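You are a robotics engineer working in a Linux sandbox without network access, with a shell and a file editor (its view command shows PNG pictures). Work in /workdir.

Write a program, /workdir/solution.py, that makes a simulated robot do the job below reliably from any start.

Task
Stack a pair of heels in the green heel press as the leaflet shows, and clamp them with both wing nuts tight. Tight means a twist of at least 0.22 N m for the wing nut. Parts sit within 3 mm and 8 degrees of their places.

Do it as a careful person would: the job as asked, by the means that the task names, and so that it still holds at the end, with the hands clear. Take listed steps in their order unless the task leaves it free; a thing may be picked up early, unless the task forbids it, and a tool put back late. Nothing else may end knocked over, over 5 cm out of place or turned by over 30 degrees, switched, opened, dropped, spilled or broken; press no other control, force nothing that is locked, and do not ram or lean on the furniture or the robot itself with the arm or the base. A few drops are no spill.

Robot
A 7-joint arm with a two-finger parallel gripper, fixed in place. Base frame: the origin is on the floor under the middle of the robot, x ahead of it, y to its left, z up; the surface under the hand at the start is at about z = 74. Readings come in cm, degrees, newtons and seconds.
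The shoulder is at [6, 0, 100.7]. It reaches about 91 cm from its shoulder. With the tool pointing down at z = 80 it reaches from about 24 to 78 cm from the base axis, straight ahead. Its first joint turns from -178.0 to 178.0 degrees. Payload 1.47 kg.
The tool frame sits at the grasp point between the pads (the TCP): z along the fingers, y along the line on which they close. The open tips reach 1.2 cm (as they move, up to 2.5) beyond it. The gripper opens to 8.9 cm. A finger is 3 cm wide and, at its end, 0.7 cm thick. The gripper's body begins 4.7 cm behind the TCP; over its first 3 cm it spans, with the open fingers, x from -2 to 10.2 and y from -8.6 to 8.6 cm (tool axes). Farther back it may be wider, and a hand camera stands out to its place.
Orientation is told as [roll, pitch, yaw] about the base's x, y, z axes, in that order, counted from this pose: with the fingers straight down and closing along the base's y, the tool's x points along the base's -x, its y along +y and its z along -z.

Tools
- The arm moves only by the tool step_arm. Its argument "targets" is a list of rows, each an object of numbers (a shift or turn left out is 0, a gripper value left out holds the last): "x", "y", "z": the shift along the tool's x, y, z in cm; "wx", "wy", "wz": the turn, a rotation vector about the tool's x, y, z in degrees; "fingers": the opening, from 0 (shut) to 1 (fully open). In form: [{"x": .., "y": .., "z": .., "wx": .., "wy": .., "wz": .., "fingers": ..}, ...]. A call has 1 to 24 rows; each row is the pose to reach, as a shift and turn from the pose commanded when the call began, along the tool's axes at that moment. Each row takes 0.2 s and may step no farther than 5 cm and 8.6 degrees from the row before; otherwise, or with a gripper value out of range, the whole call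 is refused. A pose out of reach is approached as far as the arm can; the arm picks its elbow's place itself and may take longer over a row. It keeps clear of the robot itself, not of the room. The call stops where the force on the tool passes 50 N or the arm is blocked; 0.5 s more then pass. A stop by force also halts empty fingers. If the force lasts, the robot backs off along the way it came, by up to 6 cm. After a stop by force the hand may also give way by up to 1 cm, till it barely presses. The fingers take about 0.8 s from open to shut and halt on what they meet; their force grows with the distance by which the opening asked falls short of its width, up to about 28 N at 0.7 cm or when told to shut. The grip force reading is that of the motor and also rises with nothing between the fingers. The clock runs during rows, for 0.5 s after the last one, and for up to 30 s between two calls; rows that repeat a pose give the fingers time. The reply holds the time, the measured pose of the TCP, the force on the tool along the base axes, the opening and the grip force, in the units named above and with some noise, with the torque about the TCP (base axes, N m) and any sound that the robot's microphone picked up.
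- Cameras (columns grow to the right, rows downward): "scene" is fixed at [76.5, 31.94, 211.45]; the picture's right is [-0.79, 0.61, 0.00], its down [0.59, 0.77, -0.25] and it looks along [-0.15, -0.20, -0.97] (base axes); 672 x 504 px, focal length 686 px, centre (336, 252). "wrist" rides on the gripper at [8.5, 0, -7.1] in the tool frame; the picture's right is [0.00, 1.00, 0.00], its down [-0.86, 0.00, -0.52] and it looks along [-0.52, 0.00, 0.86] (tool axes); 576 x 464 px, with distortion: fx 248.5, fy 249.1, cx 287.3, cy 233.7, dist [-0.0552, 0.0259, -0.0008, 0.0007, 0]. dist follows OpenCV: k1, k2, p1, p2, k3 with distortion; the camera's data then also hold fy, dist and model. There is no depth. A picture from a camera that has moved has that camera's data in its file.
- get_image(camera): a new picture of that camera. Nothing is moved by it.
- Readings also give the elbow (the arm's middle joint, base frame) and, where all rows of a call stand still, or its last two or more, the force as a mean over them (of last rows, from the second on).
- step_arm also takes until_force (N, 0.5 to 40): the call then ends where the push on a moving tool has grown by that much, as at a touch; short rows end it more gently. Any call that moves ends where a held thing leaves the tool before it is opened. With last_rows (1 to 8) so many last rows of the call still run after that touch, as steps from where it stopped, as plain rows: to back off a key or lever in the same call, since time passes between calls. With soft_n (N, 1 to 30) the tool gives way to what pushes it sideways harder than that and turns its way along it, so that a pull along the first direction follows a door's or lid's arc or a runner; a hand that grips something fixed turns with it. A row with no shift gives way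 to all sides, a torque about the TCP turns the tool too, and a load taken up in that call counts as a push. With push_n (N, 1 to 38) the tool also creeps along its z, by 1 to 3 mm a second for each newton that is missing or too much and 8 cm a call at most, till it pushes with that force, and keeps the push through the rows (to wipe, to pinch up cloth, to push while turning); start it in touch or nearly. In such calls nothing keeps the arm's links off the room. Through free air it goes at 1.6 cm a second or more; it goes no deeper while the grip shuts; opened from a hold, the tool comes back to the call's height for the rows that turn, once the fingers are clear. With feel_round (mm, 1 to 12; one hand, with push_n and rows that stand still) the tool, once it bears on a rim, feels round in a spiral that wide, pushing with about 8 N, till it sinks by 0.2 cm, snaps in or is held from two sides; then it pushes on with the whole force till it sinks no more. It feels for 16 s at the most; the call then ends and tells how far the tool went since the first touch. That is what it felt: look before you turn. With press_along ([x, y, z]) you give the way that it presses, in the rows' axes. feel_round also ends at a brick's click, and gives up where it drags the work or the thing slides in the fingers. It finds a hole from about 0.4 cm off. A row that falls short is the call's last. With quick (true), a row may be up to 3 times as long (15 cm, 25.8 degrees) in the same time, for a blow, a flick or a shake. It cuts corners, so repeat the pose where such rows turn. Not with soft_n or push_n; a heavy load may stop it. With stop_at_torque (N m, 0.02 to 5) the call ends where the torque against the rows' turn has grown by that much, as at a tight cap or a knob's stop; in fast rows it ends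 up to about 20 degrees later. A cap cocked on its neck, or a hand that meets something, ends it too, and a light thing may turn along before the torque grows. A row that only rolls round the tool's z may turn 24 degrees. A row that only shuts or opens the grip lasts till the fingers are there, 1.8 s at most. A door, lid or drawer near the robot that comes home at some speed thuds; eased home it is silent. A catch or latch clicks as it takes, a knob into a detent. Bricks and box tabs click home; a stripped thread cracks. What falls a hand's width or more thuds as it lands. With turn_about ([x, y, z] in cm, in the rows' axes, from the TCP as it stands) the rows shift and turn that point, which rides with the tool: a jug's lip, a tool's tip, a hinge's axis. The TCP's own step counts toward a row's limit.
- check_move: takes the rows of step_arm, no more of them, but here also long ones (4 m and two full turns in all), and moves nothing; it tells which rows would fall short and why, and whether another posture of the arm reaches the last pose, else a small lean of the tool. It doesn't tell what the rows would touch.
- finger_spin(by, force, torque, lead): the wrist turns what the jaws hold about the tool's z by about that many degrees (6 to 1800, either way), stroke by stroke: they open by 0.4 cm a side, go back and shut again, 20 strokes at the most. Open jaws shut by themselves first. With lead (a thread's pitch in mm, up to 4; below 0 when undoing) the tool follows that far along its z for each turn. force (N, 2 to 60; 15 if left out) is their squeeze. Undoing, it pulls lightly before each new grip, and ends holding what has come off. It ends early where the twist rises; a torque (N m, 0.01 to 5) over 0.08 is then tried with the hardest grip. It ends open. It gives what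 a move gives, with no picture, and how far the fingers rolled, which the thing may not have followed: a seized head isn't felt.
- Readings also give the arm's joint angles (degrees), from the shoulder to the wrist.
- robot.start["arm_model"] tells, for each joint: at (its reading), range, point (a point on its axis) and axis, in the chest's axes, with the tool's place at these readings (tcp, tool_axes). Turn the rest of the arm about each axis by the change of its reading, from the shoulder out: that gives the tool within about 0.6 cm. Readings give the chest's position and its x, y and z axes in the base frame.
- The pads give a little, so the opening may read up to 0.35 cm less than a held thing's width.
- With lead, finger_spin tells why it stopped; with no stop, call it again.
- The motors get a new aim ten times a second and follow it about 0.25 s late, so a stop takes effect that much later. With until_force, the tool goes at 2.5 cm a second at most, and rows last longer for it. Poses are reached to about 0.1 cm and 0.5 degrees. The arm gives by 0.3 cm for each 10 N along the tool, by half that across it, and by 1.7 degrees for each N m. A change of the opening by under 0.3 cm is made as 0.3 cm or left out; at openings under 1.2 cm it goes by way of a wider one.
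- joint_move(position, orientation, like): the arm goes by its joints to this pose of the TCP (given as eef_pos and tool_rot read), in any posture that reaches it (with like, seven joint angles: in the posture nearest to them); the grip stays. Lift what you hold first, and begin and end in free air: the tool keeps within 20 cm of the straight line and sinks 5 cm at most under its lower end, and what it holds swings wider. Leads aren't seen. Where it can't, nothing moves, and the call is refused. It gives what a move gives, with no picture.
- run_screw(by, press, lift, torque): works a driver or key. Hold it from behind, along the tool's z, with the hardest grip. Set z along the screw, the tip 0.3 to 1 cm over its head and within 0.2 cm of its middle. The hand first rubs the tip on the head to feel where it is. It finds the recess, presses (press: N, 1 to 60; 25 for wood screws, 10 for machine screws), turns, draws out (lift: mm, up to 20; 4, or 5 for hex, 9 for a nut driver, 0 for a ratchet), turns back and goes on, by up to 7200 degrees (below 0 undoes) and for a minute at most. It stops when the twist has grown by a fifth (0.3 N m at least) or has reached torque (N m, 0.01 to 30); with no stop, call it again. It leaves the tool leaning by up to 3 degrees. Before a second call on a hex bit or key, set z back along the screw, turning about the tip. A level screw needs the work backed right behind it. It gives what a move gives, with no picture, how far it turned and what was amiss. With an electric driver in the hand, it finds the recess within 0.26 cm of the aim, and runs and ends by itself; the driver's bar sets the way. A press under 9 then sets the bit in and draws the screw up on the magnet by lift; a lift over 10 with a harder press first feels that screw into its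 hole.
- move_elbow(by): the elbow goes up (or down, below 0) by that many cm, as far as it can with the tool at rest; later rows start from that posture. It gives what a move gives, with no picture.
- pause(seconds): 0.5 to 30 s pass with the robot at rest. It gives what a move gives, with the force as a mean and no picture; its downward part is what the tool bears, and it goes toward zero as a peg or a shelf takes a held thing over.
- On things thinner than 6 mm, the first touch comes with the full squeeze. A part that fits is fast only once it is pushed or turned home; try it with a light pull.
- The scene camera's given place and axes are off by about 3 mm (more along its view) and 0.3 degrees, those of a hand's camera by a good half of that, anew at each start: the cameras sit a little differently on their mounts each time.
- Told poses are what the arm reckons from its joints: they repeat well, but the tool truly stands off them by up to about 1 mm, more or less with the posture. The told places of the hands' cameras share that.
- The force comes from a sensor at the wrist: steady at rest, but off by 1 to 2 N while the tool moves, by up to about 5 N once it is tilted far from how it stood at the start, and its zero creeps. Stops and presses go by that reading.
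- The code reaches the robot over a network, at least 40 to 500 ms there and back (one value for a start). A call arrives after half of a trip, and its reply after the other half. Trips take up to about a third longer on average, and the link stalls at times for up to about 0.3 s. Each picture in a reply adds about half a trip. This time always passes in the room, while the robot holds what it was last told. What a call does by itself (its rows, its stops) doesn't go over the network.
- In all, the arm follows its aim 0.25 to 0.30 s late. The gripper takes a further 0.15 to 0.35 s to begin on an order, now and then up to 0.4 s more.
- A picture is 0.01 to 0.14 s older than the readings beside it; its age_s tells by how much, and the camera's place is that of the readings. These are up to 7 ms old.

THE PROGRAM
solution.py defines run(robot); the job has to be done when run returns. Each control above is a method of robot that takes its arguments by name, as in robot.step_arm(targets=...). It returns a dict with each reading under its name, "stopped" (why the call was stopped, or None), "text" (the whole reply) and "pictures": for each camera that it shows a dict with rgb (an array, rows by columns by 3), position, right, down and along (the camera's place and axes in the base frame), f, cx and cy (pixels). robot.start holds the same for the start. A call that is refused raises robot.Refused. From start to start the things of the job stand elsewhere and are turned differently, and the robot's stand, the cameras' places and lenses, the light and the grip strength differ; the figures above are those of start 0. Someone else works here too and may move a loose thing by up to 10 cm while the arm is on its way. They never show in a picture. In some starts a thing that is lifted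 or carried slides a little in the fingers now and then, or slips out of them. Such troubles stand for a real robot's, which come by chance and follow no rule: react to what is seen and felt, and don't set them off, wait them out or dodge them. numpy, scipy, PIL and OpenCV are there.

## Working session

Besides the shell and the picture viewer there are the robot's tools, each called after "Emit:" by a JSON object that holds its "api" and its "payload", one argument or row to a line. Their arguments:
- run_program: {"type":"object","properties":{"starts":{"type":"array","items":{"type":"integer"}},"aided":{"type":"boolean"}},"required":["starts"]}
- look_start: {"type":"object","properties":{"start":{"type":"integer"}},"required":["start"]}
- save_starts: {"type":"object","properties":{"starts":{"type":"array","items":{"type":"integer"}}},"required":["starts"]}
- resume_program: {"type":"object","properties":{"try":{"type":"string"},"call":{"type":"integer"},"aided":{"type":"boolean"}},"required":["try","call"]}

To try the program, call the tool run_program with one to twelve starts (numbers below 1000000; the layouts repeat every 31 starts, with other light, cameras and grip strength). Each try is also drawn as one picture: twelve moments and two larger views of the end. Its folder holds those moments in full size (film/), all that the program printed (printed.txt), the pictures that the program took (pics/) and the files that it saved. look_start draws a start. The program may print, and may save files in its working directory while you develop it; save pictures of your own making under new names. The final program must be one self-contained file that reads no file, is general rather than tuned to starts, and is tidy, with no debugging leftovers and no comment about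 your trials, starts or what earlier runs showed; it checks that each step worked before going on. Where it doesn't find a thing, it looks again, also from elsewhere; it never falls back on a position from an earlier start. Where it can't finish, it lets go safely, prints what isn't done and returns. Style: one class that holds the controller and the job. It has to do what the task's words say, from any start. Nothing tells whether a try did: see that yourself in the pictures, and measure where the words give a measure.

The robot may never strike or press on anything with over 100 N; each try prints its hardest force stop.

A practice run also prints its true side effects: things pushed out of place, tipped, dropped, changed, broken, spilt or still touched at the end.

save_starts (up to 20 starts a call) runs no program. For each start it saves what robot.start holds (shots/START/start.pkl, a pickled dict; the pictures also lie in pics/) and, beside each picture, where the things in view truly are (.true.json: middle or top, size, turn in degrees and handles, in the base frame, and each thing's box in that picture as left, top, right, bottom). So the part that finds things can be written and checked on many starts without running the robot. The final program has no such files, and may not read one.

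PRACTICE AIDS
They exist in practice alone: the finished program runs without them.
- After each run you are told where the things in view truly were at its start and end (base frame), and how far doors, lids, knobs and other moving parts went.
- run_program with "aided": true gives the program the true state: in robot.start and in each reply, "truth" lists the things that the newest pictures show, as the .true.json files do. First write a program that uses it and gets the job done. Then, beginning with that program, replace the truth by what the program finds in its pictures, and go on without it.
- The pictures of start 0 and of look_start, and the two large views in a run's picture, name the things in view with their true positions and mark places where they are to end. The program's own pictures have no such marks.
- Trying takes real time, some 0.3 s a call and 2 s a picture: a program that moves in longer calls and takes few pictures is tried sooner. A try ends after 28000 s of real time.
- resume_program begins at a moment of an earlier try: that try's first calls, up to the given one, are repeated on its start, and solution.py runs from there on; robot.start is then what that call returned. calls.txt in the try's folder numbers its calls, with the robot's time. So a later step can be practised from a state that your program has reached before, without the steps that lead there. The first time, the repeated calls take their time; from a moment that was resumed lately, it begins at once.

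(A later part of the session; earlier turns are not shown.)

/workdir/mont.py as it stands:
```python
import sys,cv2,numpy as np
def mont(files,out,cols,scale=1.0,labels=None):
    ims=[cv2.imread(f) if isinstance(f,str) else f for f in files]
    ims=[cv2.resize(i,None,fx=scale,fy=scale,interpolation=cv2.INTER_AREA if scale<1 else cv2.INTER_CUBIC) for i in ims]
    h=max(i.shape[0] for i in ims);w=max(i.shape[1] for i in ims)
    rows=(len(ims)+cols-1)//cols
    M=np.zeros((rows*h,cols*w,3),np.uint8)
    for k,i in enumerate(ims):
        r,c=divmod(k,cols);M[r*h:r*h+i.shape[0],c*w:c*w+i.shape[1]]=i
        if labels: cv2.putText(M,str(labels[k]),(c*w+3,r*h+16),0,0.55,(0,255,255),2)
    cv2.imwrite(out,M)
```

View /workdir/v/a.png

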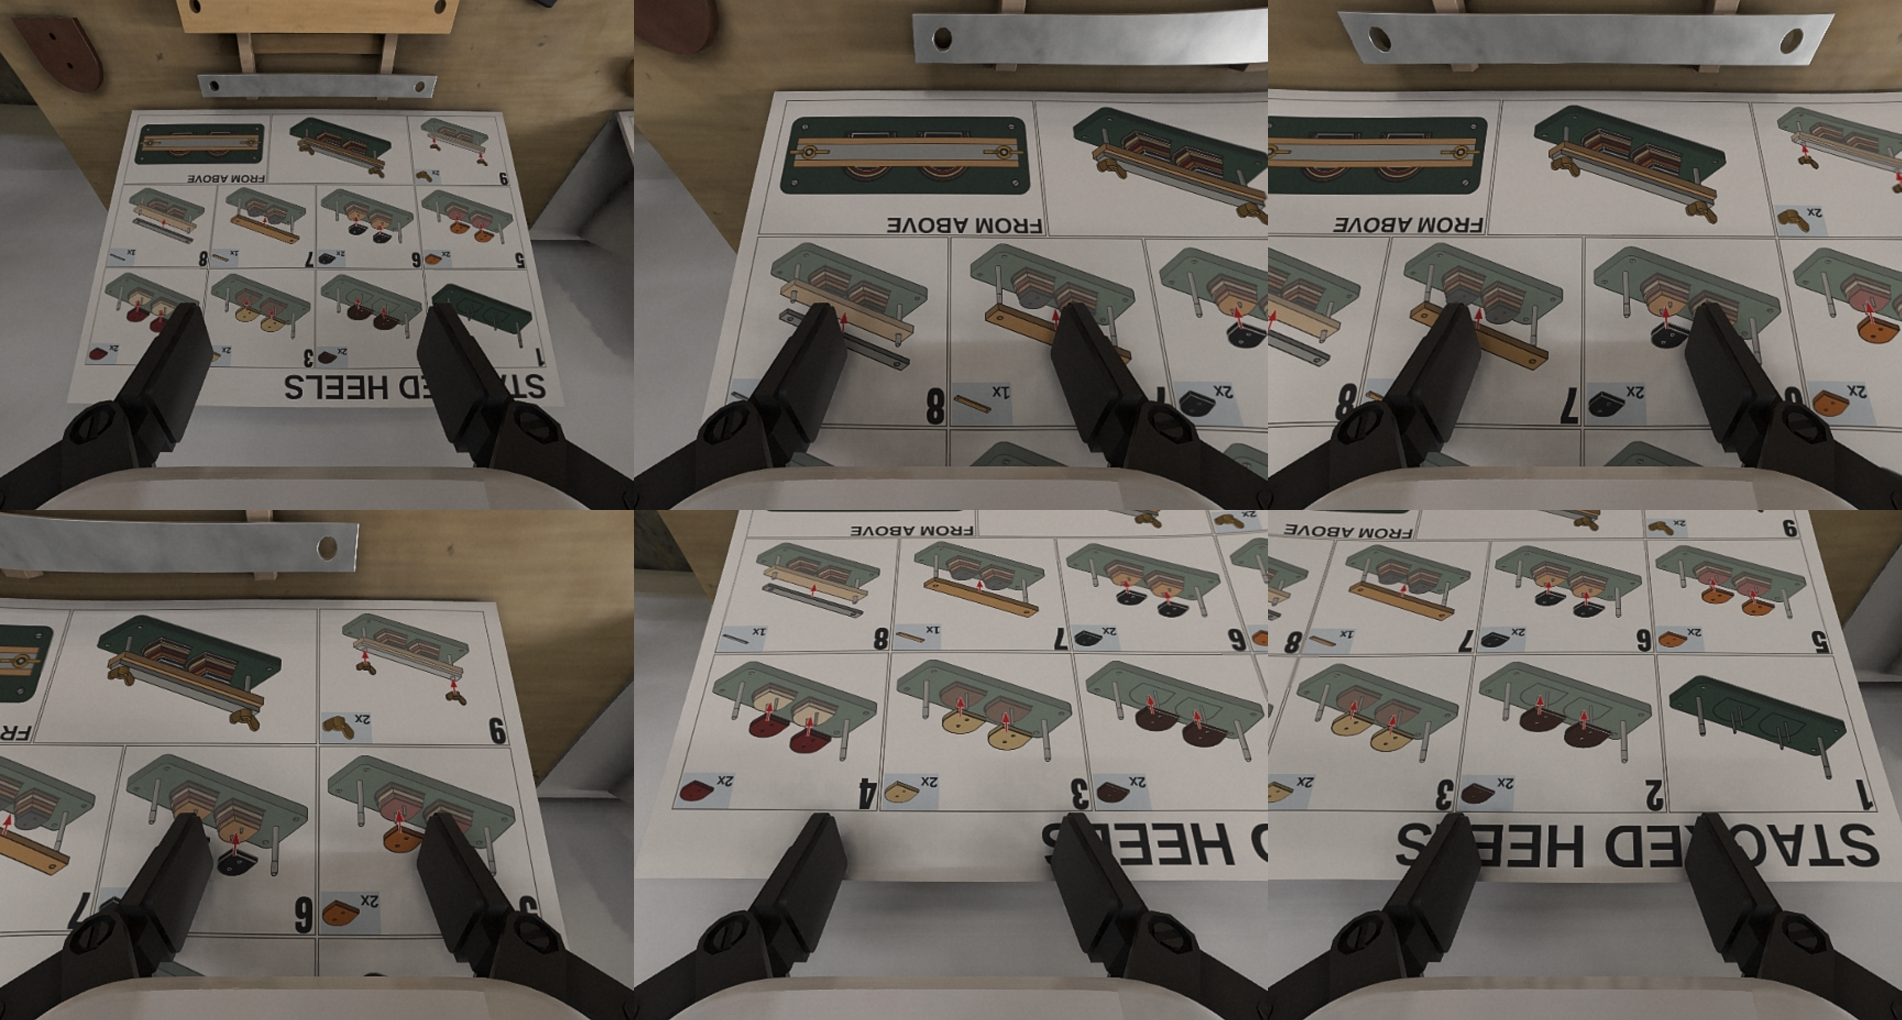

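View /workdir/v/b.png

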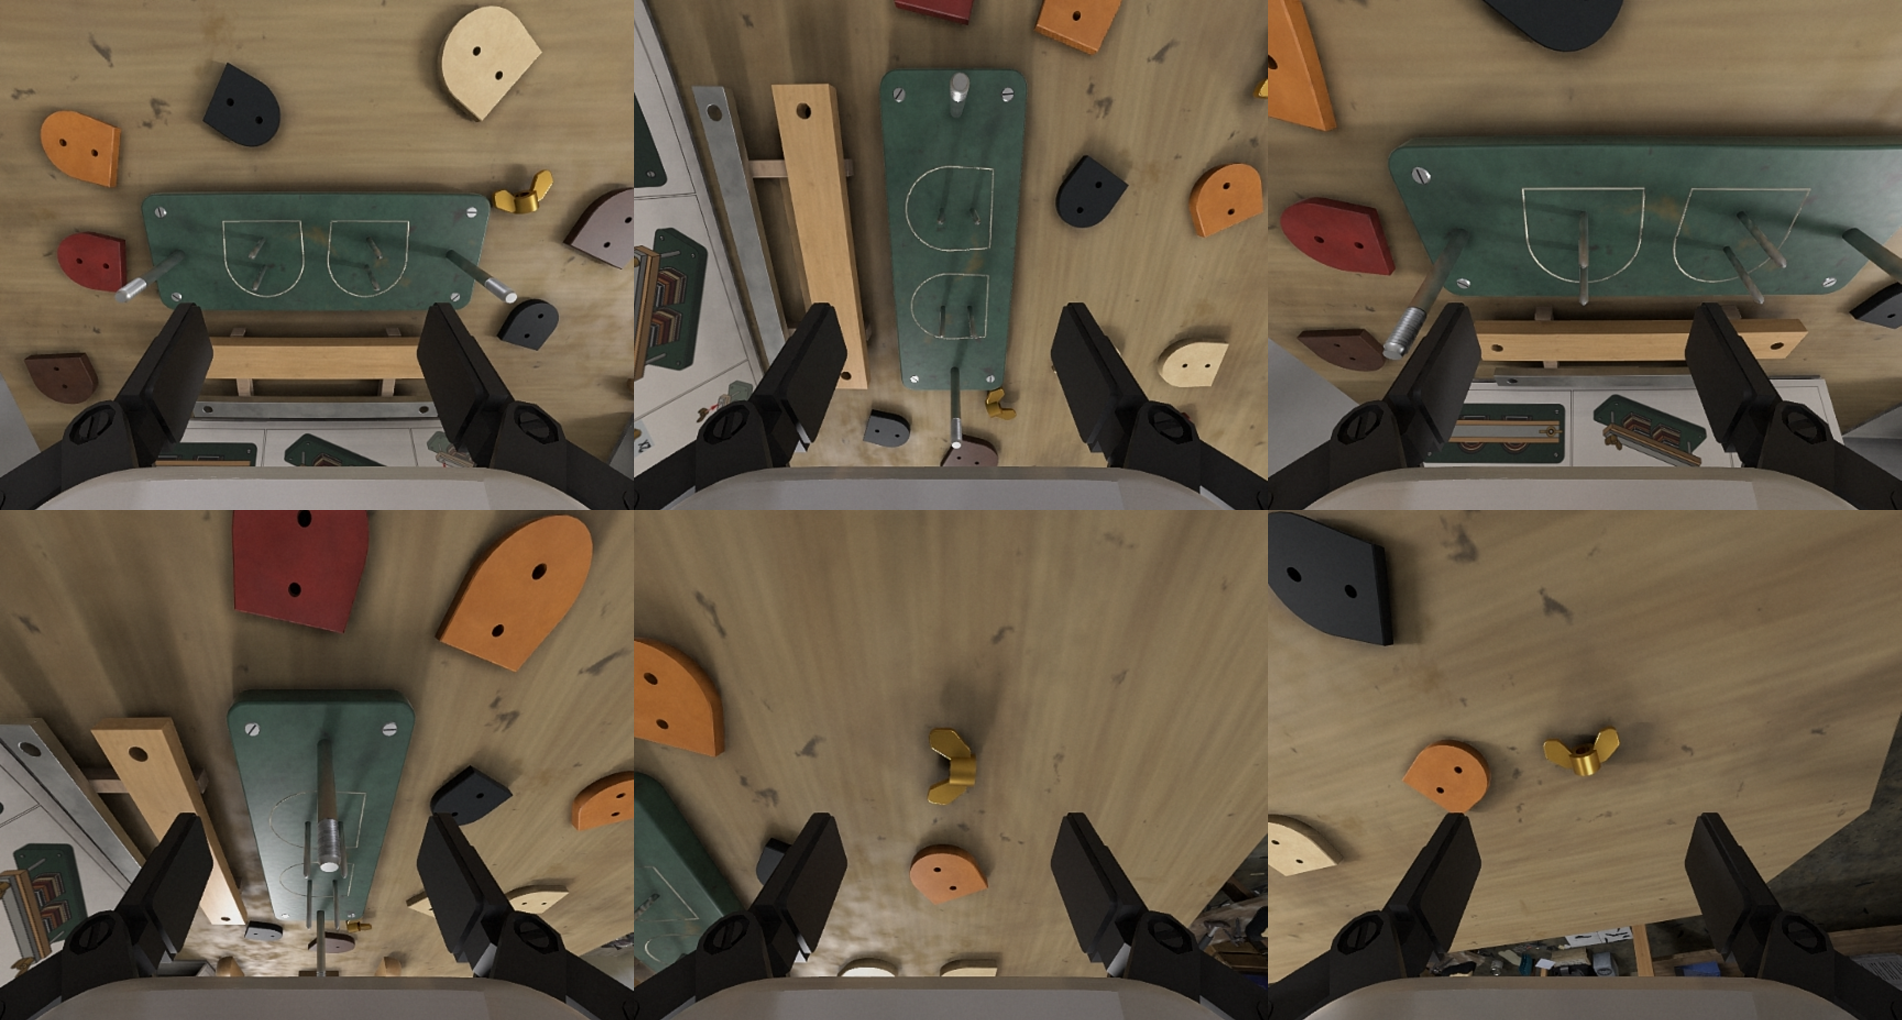

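```bash
cd /workdir; cat > cam.py <<'E'
import numpy as np, cv2, pickle
def load(f): return pickle.load(open(f,'rb'))
def proj(P,X):
    X=np.asarray(X,float); d=X-P['position']
    x=d@P['right'];y=d@P['down'];z=d@P['along']; x=x/z;y=y/z
    if 'dist' in P:
        k1,k2,p1,p2,k3=P['dist']; r2=x*x+y*y; g=1+r2*(k1+r2*(k2+r2*k3))
        x,y=x*g+2*p1*x*y+p2*(r2+2*x*x), y*g+p1*(r2+2*y*y)+2*p2*x*y
    return np.stack([P['f']*x+P['cx'],P.get('fy',P['f'])*y+P['cy']],-1)
def ray(P,uv):
    uv=np.asarray(uv,float); x0=(uv[...,0]-P['cx'])/P['f']; y0=(uv[...,1]-P['cy'])/P.get('fy',P['f']); x,y=x0,y0
    if 'dist' in P:
        k1,k2,p1,p2,k3=P['dist']
        for _ in range(12):
            r2=x*x+y*y; g=1+r2*(k1+r2*(k2+r2*k3))
            x,y=(x0-2*p1*x*y-p2*(r2+2*x*x))/g,(y0-p1*(r2+2*y*y)-2*p2*x*y)/g
    return x[...,None]*P['right']+y[...,None]*P['down']+P['along']
def onz(P,uv,z):
    r=ray(P,uv); return P['position']+r*((z-P['position'][2])/r[...,2:3])
def tri(obs):
    A=np.zeros((3,3));b=np.zeros(3)
    for P,uv in obs:
        r=ray(P,uv);r/=np.linalg.norm(r);M=np.eye(3)-np.outer(r,r);A+=M;b+=M@P['position']
    X=np.linalg.solve(A,b); return X,[np.round(proj(P,X)-uv,1) for P,uv in obs]
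def ortho(P,c,z,w,h,res,yaw=0):
    u=(np.arange(int(w/res))+.5)*res-w/2; v=(np.arange(int(h/res))+.5)*res-h/2
    U,V=np.meshgrid(u,-v); a=np.radians(yaw)
    X=np.stack([c[0]+U*np.cos(a)-V*np.sin(a),c[1]+U*np.sin(a)+V*np.cos(a),np.full_like(U,z)],-1)
    m=proj(P,X).astype(np.float32)
    return cv2.remap(P['rgb'],m[...,0],m[...,1],cv2.INTER_CUBIC)[:,:,::-1].copy()
def zoom(P,box,s=4,grid=10):
    x0,y0,x1,y1=box; im=cv2.resize(P['rgb'][y0:y1,x0:x1,::-1],None,fx=s,fy=s,interpolation=cv2.INTER_CUBIC)
    im=np.clip(255*(im/255.)**0.7,0,255).astype(np.uint8)
    for x in range((x0+grid-1)//grid*grid,x1,grid):
        X=int((x-x0+.5)*s); cv2.line(im,(X,0),(X,6),(0,255,255),1)
        if x%(2*grid)==0: cv2.putText(im,str(x),(X-12,18),0,.4,(0,255,255),1)
    for y in range((y0+grid-1)//grid*grid,y1,grid):
        Y=int((y-y0+.5)*s); cv2.line(im,(0,Y),(6,Y),(0,255,255),1)
        if y%(2*grid)==0: cv2.putText(im,str(y),(8,Y+4),0,.4,(0,255,255),1)
    return im
E
python3 - <<'E'
from cam import *
from mont import mont
import json,collections
A=[load(f'runs/004_start4/a{i}.pkl') for i in range(13)]
mont([zoom(A[6],(90,160,490,300),4),zoom(A[8],(90,120,576,340),3.3)],'v/a.png',1)
c=collections.Counter()
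for i in range(31):
    for x in json.load(open(f'/workdir/shots/{i}/pics/000_scene.true.json'))['things']: c[(x['name'],tuple(x['size']))]+=1
print(c)
print({k:v for k,v in A[6].items() if k not in('rgb','truth')})
E
```

```text
Counter({('dark lift', (5.8, 5.8, 0.8)): 62, ('pale lift', (5.4, 5.5, 0.8)): 62, ('oxblood lift', (5.0, 5.2, 0.8)): 62, ('tan lift', (4.6, 4.9, 0.8)): 62, ('rubber top piece', (4.3, 4.7, 0.8)): 62, ('wing nut', (4.4, 1.7, 2.3)): 62, ('wooden caul', (24.0, 3.6, 1.2)): 31, ('pressure bar', (24.0, 2.0, 0.8)): 31, ('bar rest', (15.2, 9.6, 1.2)): 16, ('leaflet', (42.0, 19.3, 26.5)): 13, ('right toe half', (14.0, 3.8, 4.4)): 5, ('cone spindle', (2.0, 2.0, 16.8)): 1})
{'position': array([62.04, 10.6 , 95.71]), 'right': array([ 1.0e+00, -7.0e-04,  2.6e-03]), 'down': array([-0.0015, -0.9398,  0.3415]), 'along': array([ 0.0021, -0.3415, -0.9398]), 'f': 248.5, 'cx': 287.3, 'cy': 233.7, 'fy': 249.1, 'dist': array([-0.0552,  0.0259, -0.0008,  0.0007,  0.    ]), 'model': 'radial', 'age_s': 0.037, 'tp': array([62.03,  3.52, 87.07]), 'tR': array([[-1.11022302e-16,  9.99998477e-01,  1.74532837e-03],
       [ 9.81292664e-01, -3.36014049e-04,  1.92521673e-01],
       [ 1.92521967e-01,  1.71267792e-03, -9.81291169e-01]]), 'grip': 8.88}
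```

View /workdir/v/a.png

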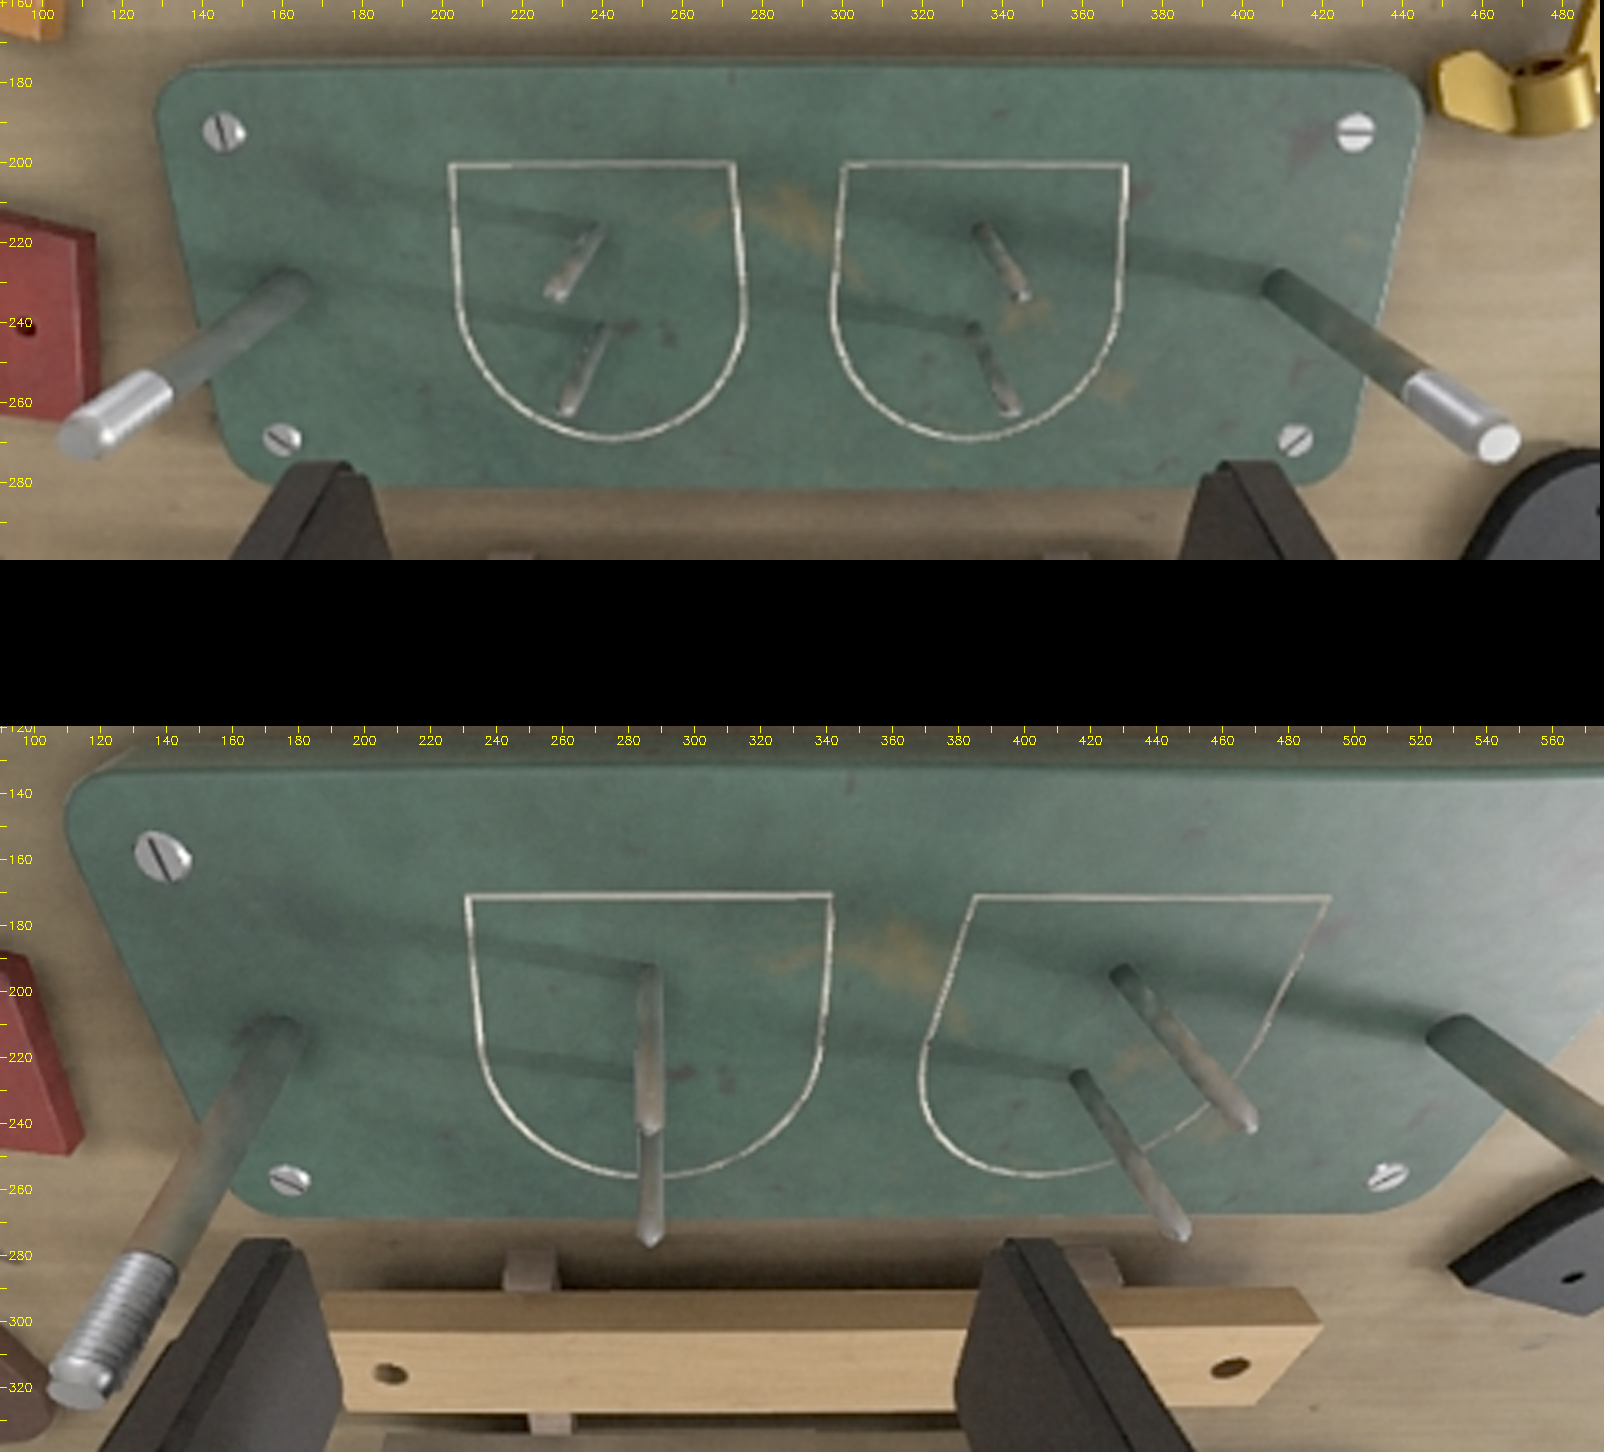

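```bash
cd /workdir; python3 - <<'E'
from cam import *
from mont import mont
A=[load(f'runs/004_start4/a{i}.pkl') for i in range(13)]
def a6(x,y): return (90+x/4-.5,160+y/4-.5)
def a8(x,y): return (90+x/3.3-.5,120+(y-726)/3.3-.5)
pts={'screwFL':((224,132),(163,857)),'screwBL':((282,439),(289,1181)),'screwBR':((1295,440),(1387,1177)),
'oL1':((451,165),(468,898)),'oL2':((733,163),(831,895)),'oR1':((845,164),(977,897)),'oR2':((1127,165),(1329,899)),
'pinLF':((556,297),(650,1130)),'pinLB':((566,412),(651,1243)),'pinRF':((1023,297),(1253,1128)),'pinRB':((1014,413),(1186,1238)),
'studL':((79,441),(78,1389)),'thrL':((152,385),(148,1272)),'baseL':((290,288),(273,1036)),'baseR':((1281,286),(1452,1033)),'pbRF':((982,231),(1121,973)),'pbRB':((972,329),(1078,1077))}
for k,(u,v) in pts.items():
    X,e=tri([(A[6],a6(*u)),(A[8],a8(*v))]); print(k,X.round(2),e)
mont([ortho(A[6],(62,3),75.2,30,12,.02),ortho(A[7],(62,3),75.2,30,12,.02)],'v/a.png',1)
mont([zoom(A[10],(250,180,330,280),8),zoom(A[11],(240,180,340,280),8),zoom(A[12],(240,180,340,280),8)],'v/b.png',3)
E
```

```text
screwFL [50.41  6.92 75.63] [array([0., 0.]), array([-0.1, -0. ])]
screwBL [ 5.046e+01 -7.000e-02  7.579e+01] [array([-0., -0.]), array([-0., -0.])]
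screwBR [73.56 -0.08 75.86] [array([ 0.1, -0.2]), array([-0.3,  0.2])]
oL1 [55.15  6.25 75.82] [array([ 0.1, -0.1]), array([-0.2,  0.1])]
oL2 [60.89  6.23 75.71] [array([-0.1,  0.1]), array([ 0.1, -0.1])]
oR1 [63.19  6.24 75.82] [array([ 0. , -0.1]), array([-0.1,  0.2])]
oR2 [68.97  6.21 75.77] [array([ 0. , -0.1]), array([-0.1,  0.1])]
pinLF [58.01  4.75 79.61] [array([-0., -0.]), array([-0.,  0.])]
pinLB [58.03  2.6  79.71] [array([-0.1,  0. ]), array([ 0.2, -0.1])]
pinRF [66.07  4.81 79.74] [array([ 0.3, -0.4]), array([-0.6,  0.5])]
pinRB [66.08  2.61 79.76] [array([ 0.3, -0.3]), array([-0.5,  0.4])]
studL [51.41  3.62 82.78] [array([ 0.1, -0. ]), array([-0.2,  0. ])]
thrL [51.63  3.83 81.25] [array([-0.2, -0. ]), array([ 0.3, -0.1])]
baseL [51.2   3.53 75.66] [array([-0.4,  0. ]), array([ 0.5, -0.1])]
baseR [72.6   3.61 75.84] [array([ 0.1, -0.1]), array([-0.2,  0.2])]
pbRF [66.09  4.8  75.71] [array([ 0. , -0.1]), array([-0.1,  0.1])]
pbRB [65.98  2.65 75.86] [array([ 0.1, -0.1]), array([-0.1,  0.1])]
```

View /workdir/v/b.png

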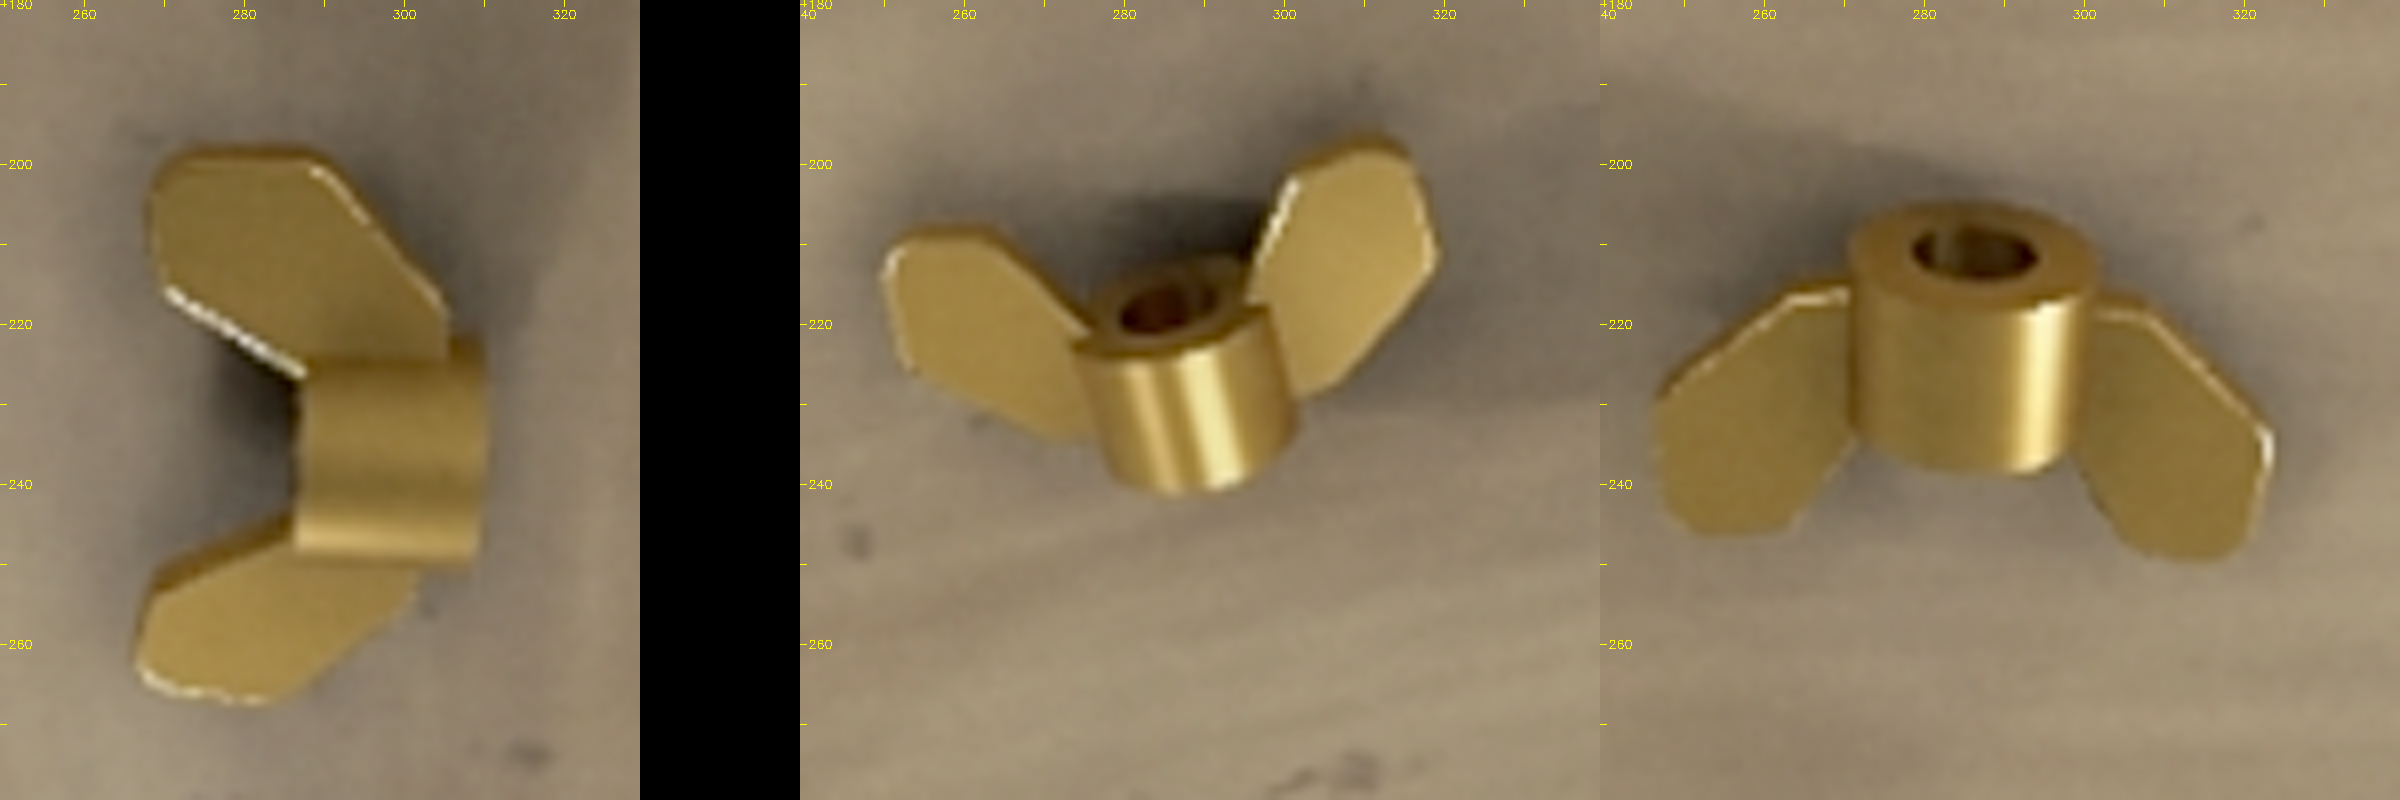

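```bash
cd /workdir; python3 - <<'E'
from cam import *
from mont import mont
import json
ims=[]
for i in range(31):
    s=load(f'shots/{i}/start.pkl'); T=json.load(open(f'shots/{i}/pics/000_scene.true.json'))['things']
    bar=[t for t in T if t['name']=='pressure bar'][0]; c=np.array(bar['centre'][:2]); a=np.radians(bar['yaw'])
    M=np.array([[np.cos(a),np.sin(a)],[-np.sin(a),np.cos(a)]])
    m=s['arm_model']; sh=np.array(m['point'][0])+s['chest position']
    far=[(t['name'][:4],round(float(np.hypot(*(np.array(t['centre'][:2])-sh[:2]))))) for t in T if any(k in t['name'] for k in('lift','rubb','wing','caul','pressure'))]
    print(i,sh.round(1),'sh in bar frame',(M@(sh[:2]-c)).round(0),[f for f in far if f[1]>69 or f[1]<24],[(t['name'][:5],(M@(np.array(t['centre'][:2])-c)).round(1).tolist(),(t['yaw']-bar['yaw']+180)%360-180) for t in T if t['name'] in('leaflet','bar rest')], s['pictures']['scene']['f'], s['pictures']['wrist']['f'])
    im=ortho(s['pictures']['scene'],c+M.T@np.array([0,-20]),74.8,100,70,.21,bar['yaw']); ims.append(im)
mont(ims[:16],'v/a.png',4,labels=range(16)); mont(ims[16:],'v/b.png',4,labels=range(16,31))
E
```

```text
0 [  6.    0.  100.7] sh in bar frame [ 49. -17.] [('dark', 71), ('oxbl', 21), ('wing', 72)] [] 686.1 248.5
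1 [  6.   -0.  100.7] sh in bar frame [-23. -67.] [('dark', 75), ('oxbl', 72), ('pres', 71)] [] 649.5 248.5
2 [  6.    0.  100.7] sh in bar frame [ 52. -18.] [('dark', 70), ('pale', 70), ('wing', 79)] [] 569.5 248.5
3 [  6.    0.  100.7] sh in bar frame [ 46. -17.] [('pale', 71), ('rubb', 73)] [('leafl', [-0.0, 12.3], 0.0), ('bar r', [0.0, -3.3], 0.0)] 593.4 248.5
4 [  6.    0.  100.7] sh in bar frame [ 56. -12.] [('dark', 80), ('pale', 72), ('oxbl', 82), ('rubb', 76), ('wing', 72)] [('leafl', [-0.0, 12.3], 0.0), ('bar r', [0.0, -3.3], 0.0)] 622.6 248.5
5 [  6.    0.  100.7] sh in bar frame [46. -6.] [('oxbl', 78), ('rubb', 80), ('rubb', 22), ('wing', 22)] [('leafl', [-0.8, 12.9], 1.0), ('bar r', [-0.0, -3.3], 0.0)] 583.6 248.5
6 [  6.    0.  100.7] sh in bar frame [ 51. -21.] [('dark', 80), ('rubb', 70), ('wing', 75)] [] 546.8 248.5
7 [  6.    0.  100.7] sh in bar frame [50. -4.] [('dark', 71), ('pale', 77), ('rubb', 79)] [('bar r', [0.0, -3.3], 0.0), ('leafl', [-1.8, 13.9], 2.0)] 628.4 248.5
8 [  6.    0.  100.7] sh in bar frame [ 48. -26.] [('rubb', 70), ('wing', 70)] [] 492.2 248.5
9 [  6.   -0.  100.7] sh in bar frame [ 46. -17.] [('dark', 23), ('oxbl', 79), ('wing', 72)] [('leafl', [-0.0, 12.3], 0.0), ('bar r', [0.0, -3.3], 0.0)] 537.1 248.5
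10 [  6.   -0.  100.7] sh in bar frame [ 46. -22.] [('dark', 71), ('tan ', 73), ('wing', 78)] [('bar r', [0.0, -3.3], 0.0), ('leafl', [-0.0, 12.3], 0.0)] 520.9 248.5
11 [  6.   -0.  100.7] sh in bar frame [ 46. -12.] [('pale', 73), ('oxbl', 74)] [('leafl', [0.4, 12.7], 0.0), ('bar r', [0.0, -3.3], 0.0)] 525.6 248.5
12 [  6.    0.  100.7] sh in bar frame [-21. -70.] [('dark', 76), ('pres', 73), ('wing', 72), ('wing', 78)] [('bar r', [-0.1, -3.3], 0.0)] 692.4 248.5
13 [  6.    0.  100.7] sh in bar frame [  3. -70.] [('rubb', 72), ('pres', 70)] [] 611.4 248.5
14 [  6.    0.  100.7] sh in bar frame [ 48. -15.] [('dark', 75), ('wing', 74), ('wing', 22)] [('bar r', [0.0, -3.3], 0.0), ('leafl', [1.1, 13.1], 2.0)] 675.7 248.5
15 [  6.    0.  100.7] sh in bar frame [ 46. -18.] [('oxbl', 74), ('rubb', 72)] [('leafl', [0.6, 12.7], -1.0), ('bar r', [-0.1, -3.3], 0.0)] 498.5 248.5
16 [  6.    0.  100.7] sh in bar frame [ 51. -12.] [('pale', 80), ('oxbl', 76), ('rubb', 83), ('wing', 70)] [('bar r', [0.0, -3.3], 0.0)] 562.6 248.5
17 [  6.   -0.  100.7] sh in bar frame [-17. -69.] [('dark', 76), ('pres', 71), ('wing', 82), ('wing', 80)] [] 496.7 248.5
18 [  6.   -0.  100.7] sh in bar frame [  5. -70.] [('pres', 70), ('wing', 72)] [] 633.6 248.5
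19 [  6.    0.  100.7] sh in bar frame [ -5. -70.] [('pres', 70), ('wing', 71)] [] 644.6 248.5
20 [  6.    0.  100.7] sh in bar frame [ 44. -22.] [('tan ', 20), ('wing', 76), ('wing', 21)] [('bar r', [-0.0, -3.3], 0.0), ('leafl', [-0.7, 13.5], -2.0)] 609.5 248.5
21 [  6.   -0.  100.7] sh in bar frame [ 60. -27.] [('dark', 75), ('rubb', 83)] [('leafl', [9.7, 14.8], -3.0), ('bar r', [-0.0, -3.3], 0.0)] 590.2 248.5
22 [  6.    0.  100.7] sh in bar frame [49. -5.] [('dark', 70), ('rubb', 73), ('rubb', 23), ('wing', 23)] [('leafl', [2.7, 13.9], 1.0), ('bar r', [-0.0, -3.3], 0.0)] 625.1 248.5
23 [  6.    0.  100.7] sh in bar frame [ 51. -16.] [('dark', 74), ('wing', 77)] [('bar r', [0.0, -3.3], 0.0)] 618.9 248.5
24 [  6.   -0.  100.7] sh in bar frame [-12. -70.] [('dark', 76), ('tan ', 70), ('pres', 71)] [] 585.5 248.5
25 [  6.    0.  100.7] sh in bar frame [-28. -71.] [('dark', 77), ('oxbl', 78), ('rubb', 70), ('pres', 77), ('wing', 85)] [] 576.5 248.5
26 [  6.   -0.  100.7] sh in bar frame [ 54. -14.] [('dark', 70), ('oxbl', 85), ('rubb', 75), ('wing', 78), ('wing', 23)] [] 593.6 248.5
27 [  6.    0.  100.7] sh in bar frame [46. -7.] [('dark', 20), ('tan ', 71), ('tan ', 22), ('wing', 74)] [('leafl', [-0.0, 12.3], 0.0), ('bar r', [0.0, -3.3], 0.0)] 401.4 248.5
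28 [  6.    0.  100.7] sh in bar frame [ 46. -18.] [('wing', 23)] [] 692.4 248.5
29 [  6.    0.  100.7] sh in bar frame [ 12. -71.] [('rubb', 74), ('pres', 72), ('wing', 79)] [] 528.3 248.5
30 [  6.   -0.  100.7] sh in bar frame [ 48. -11.] [('oxbl', 75), ('wing', 73), ('wing', 22)] [] 692.4 248.5
```

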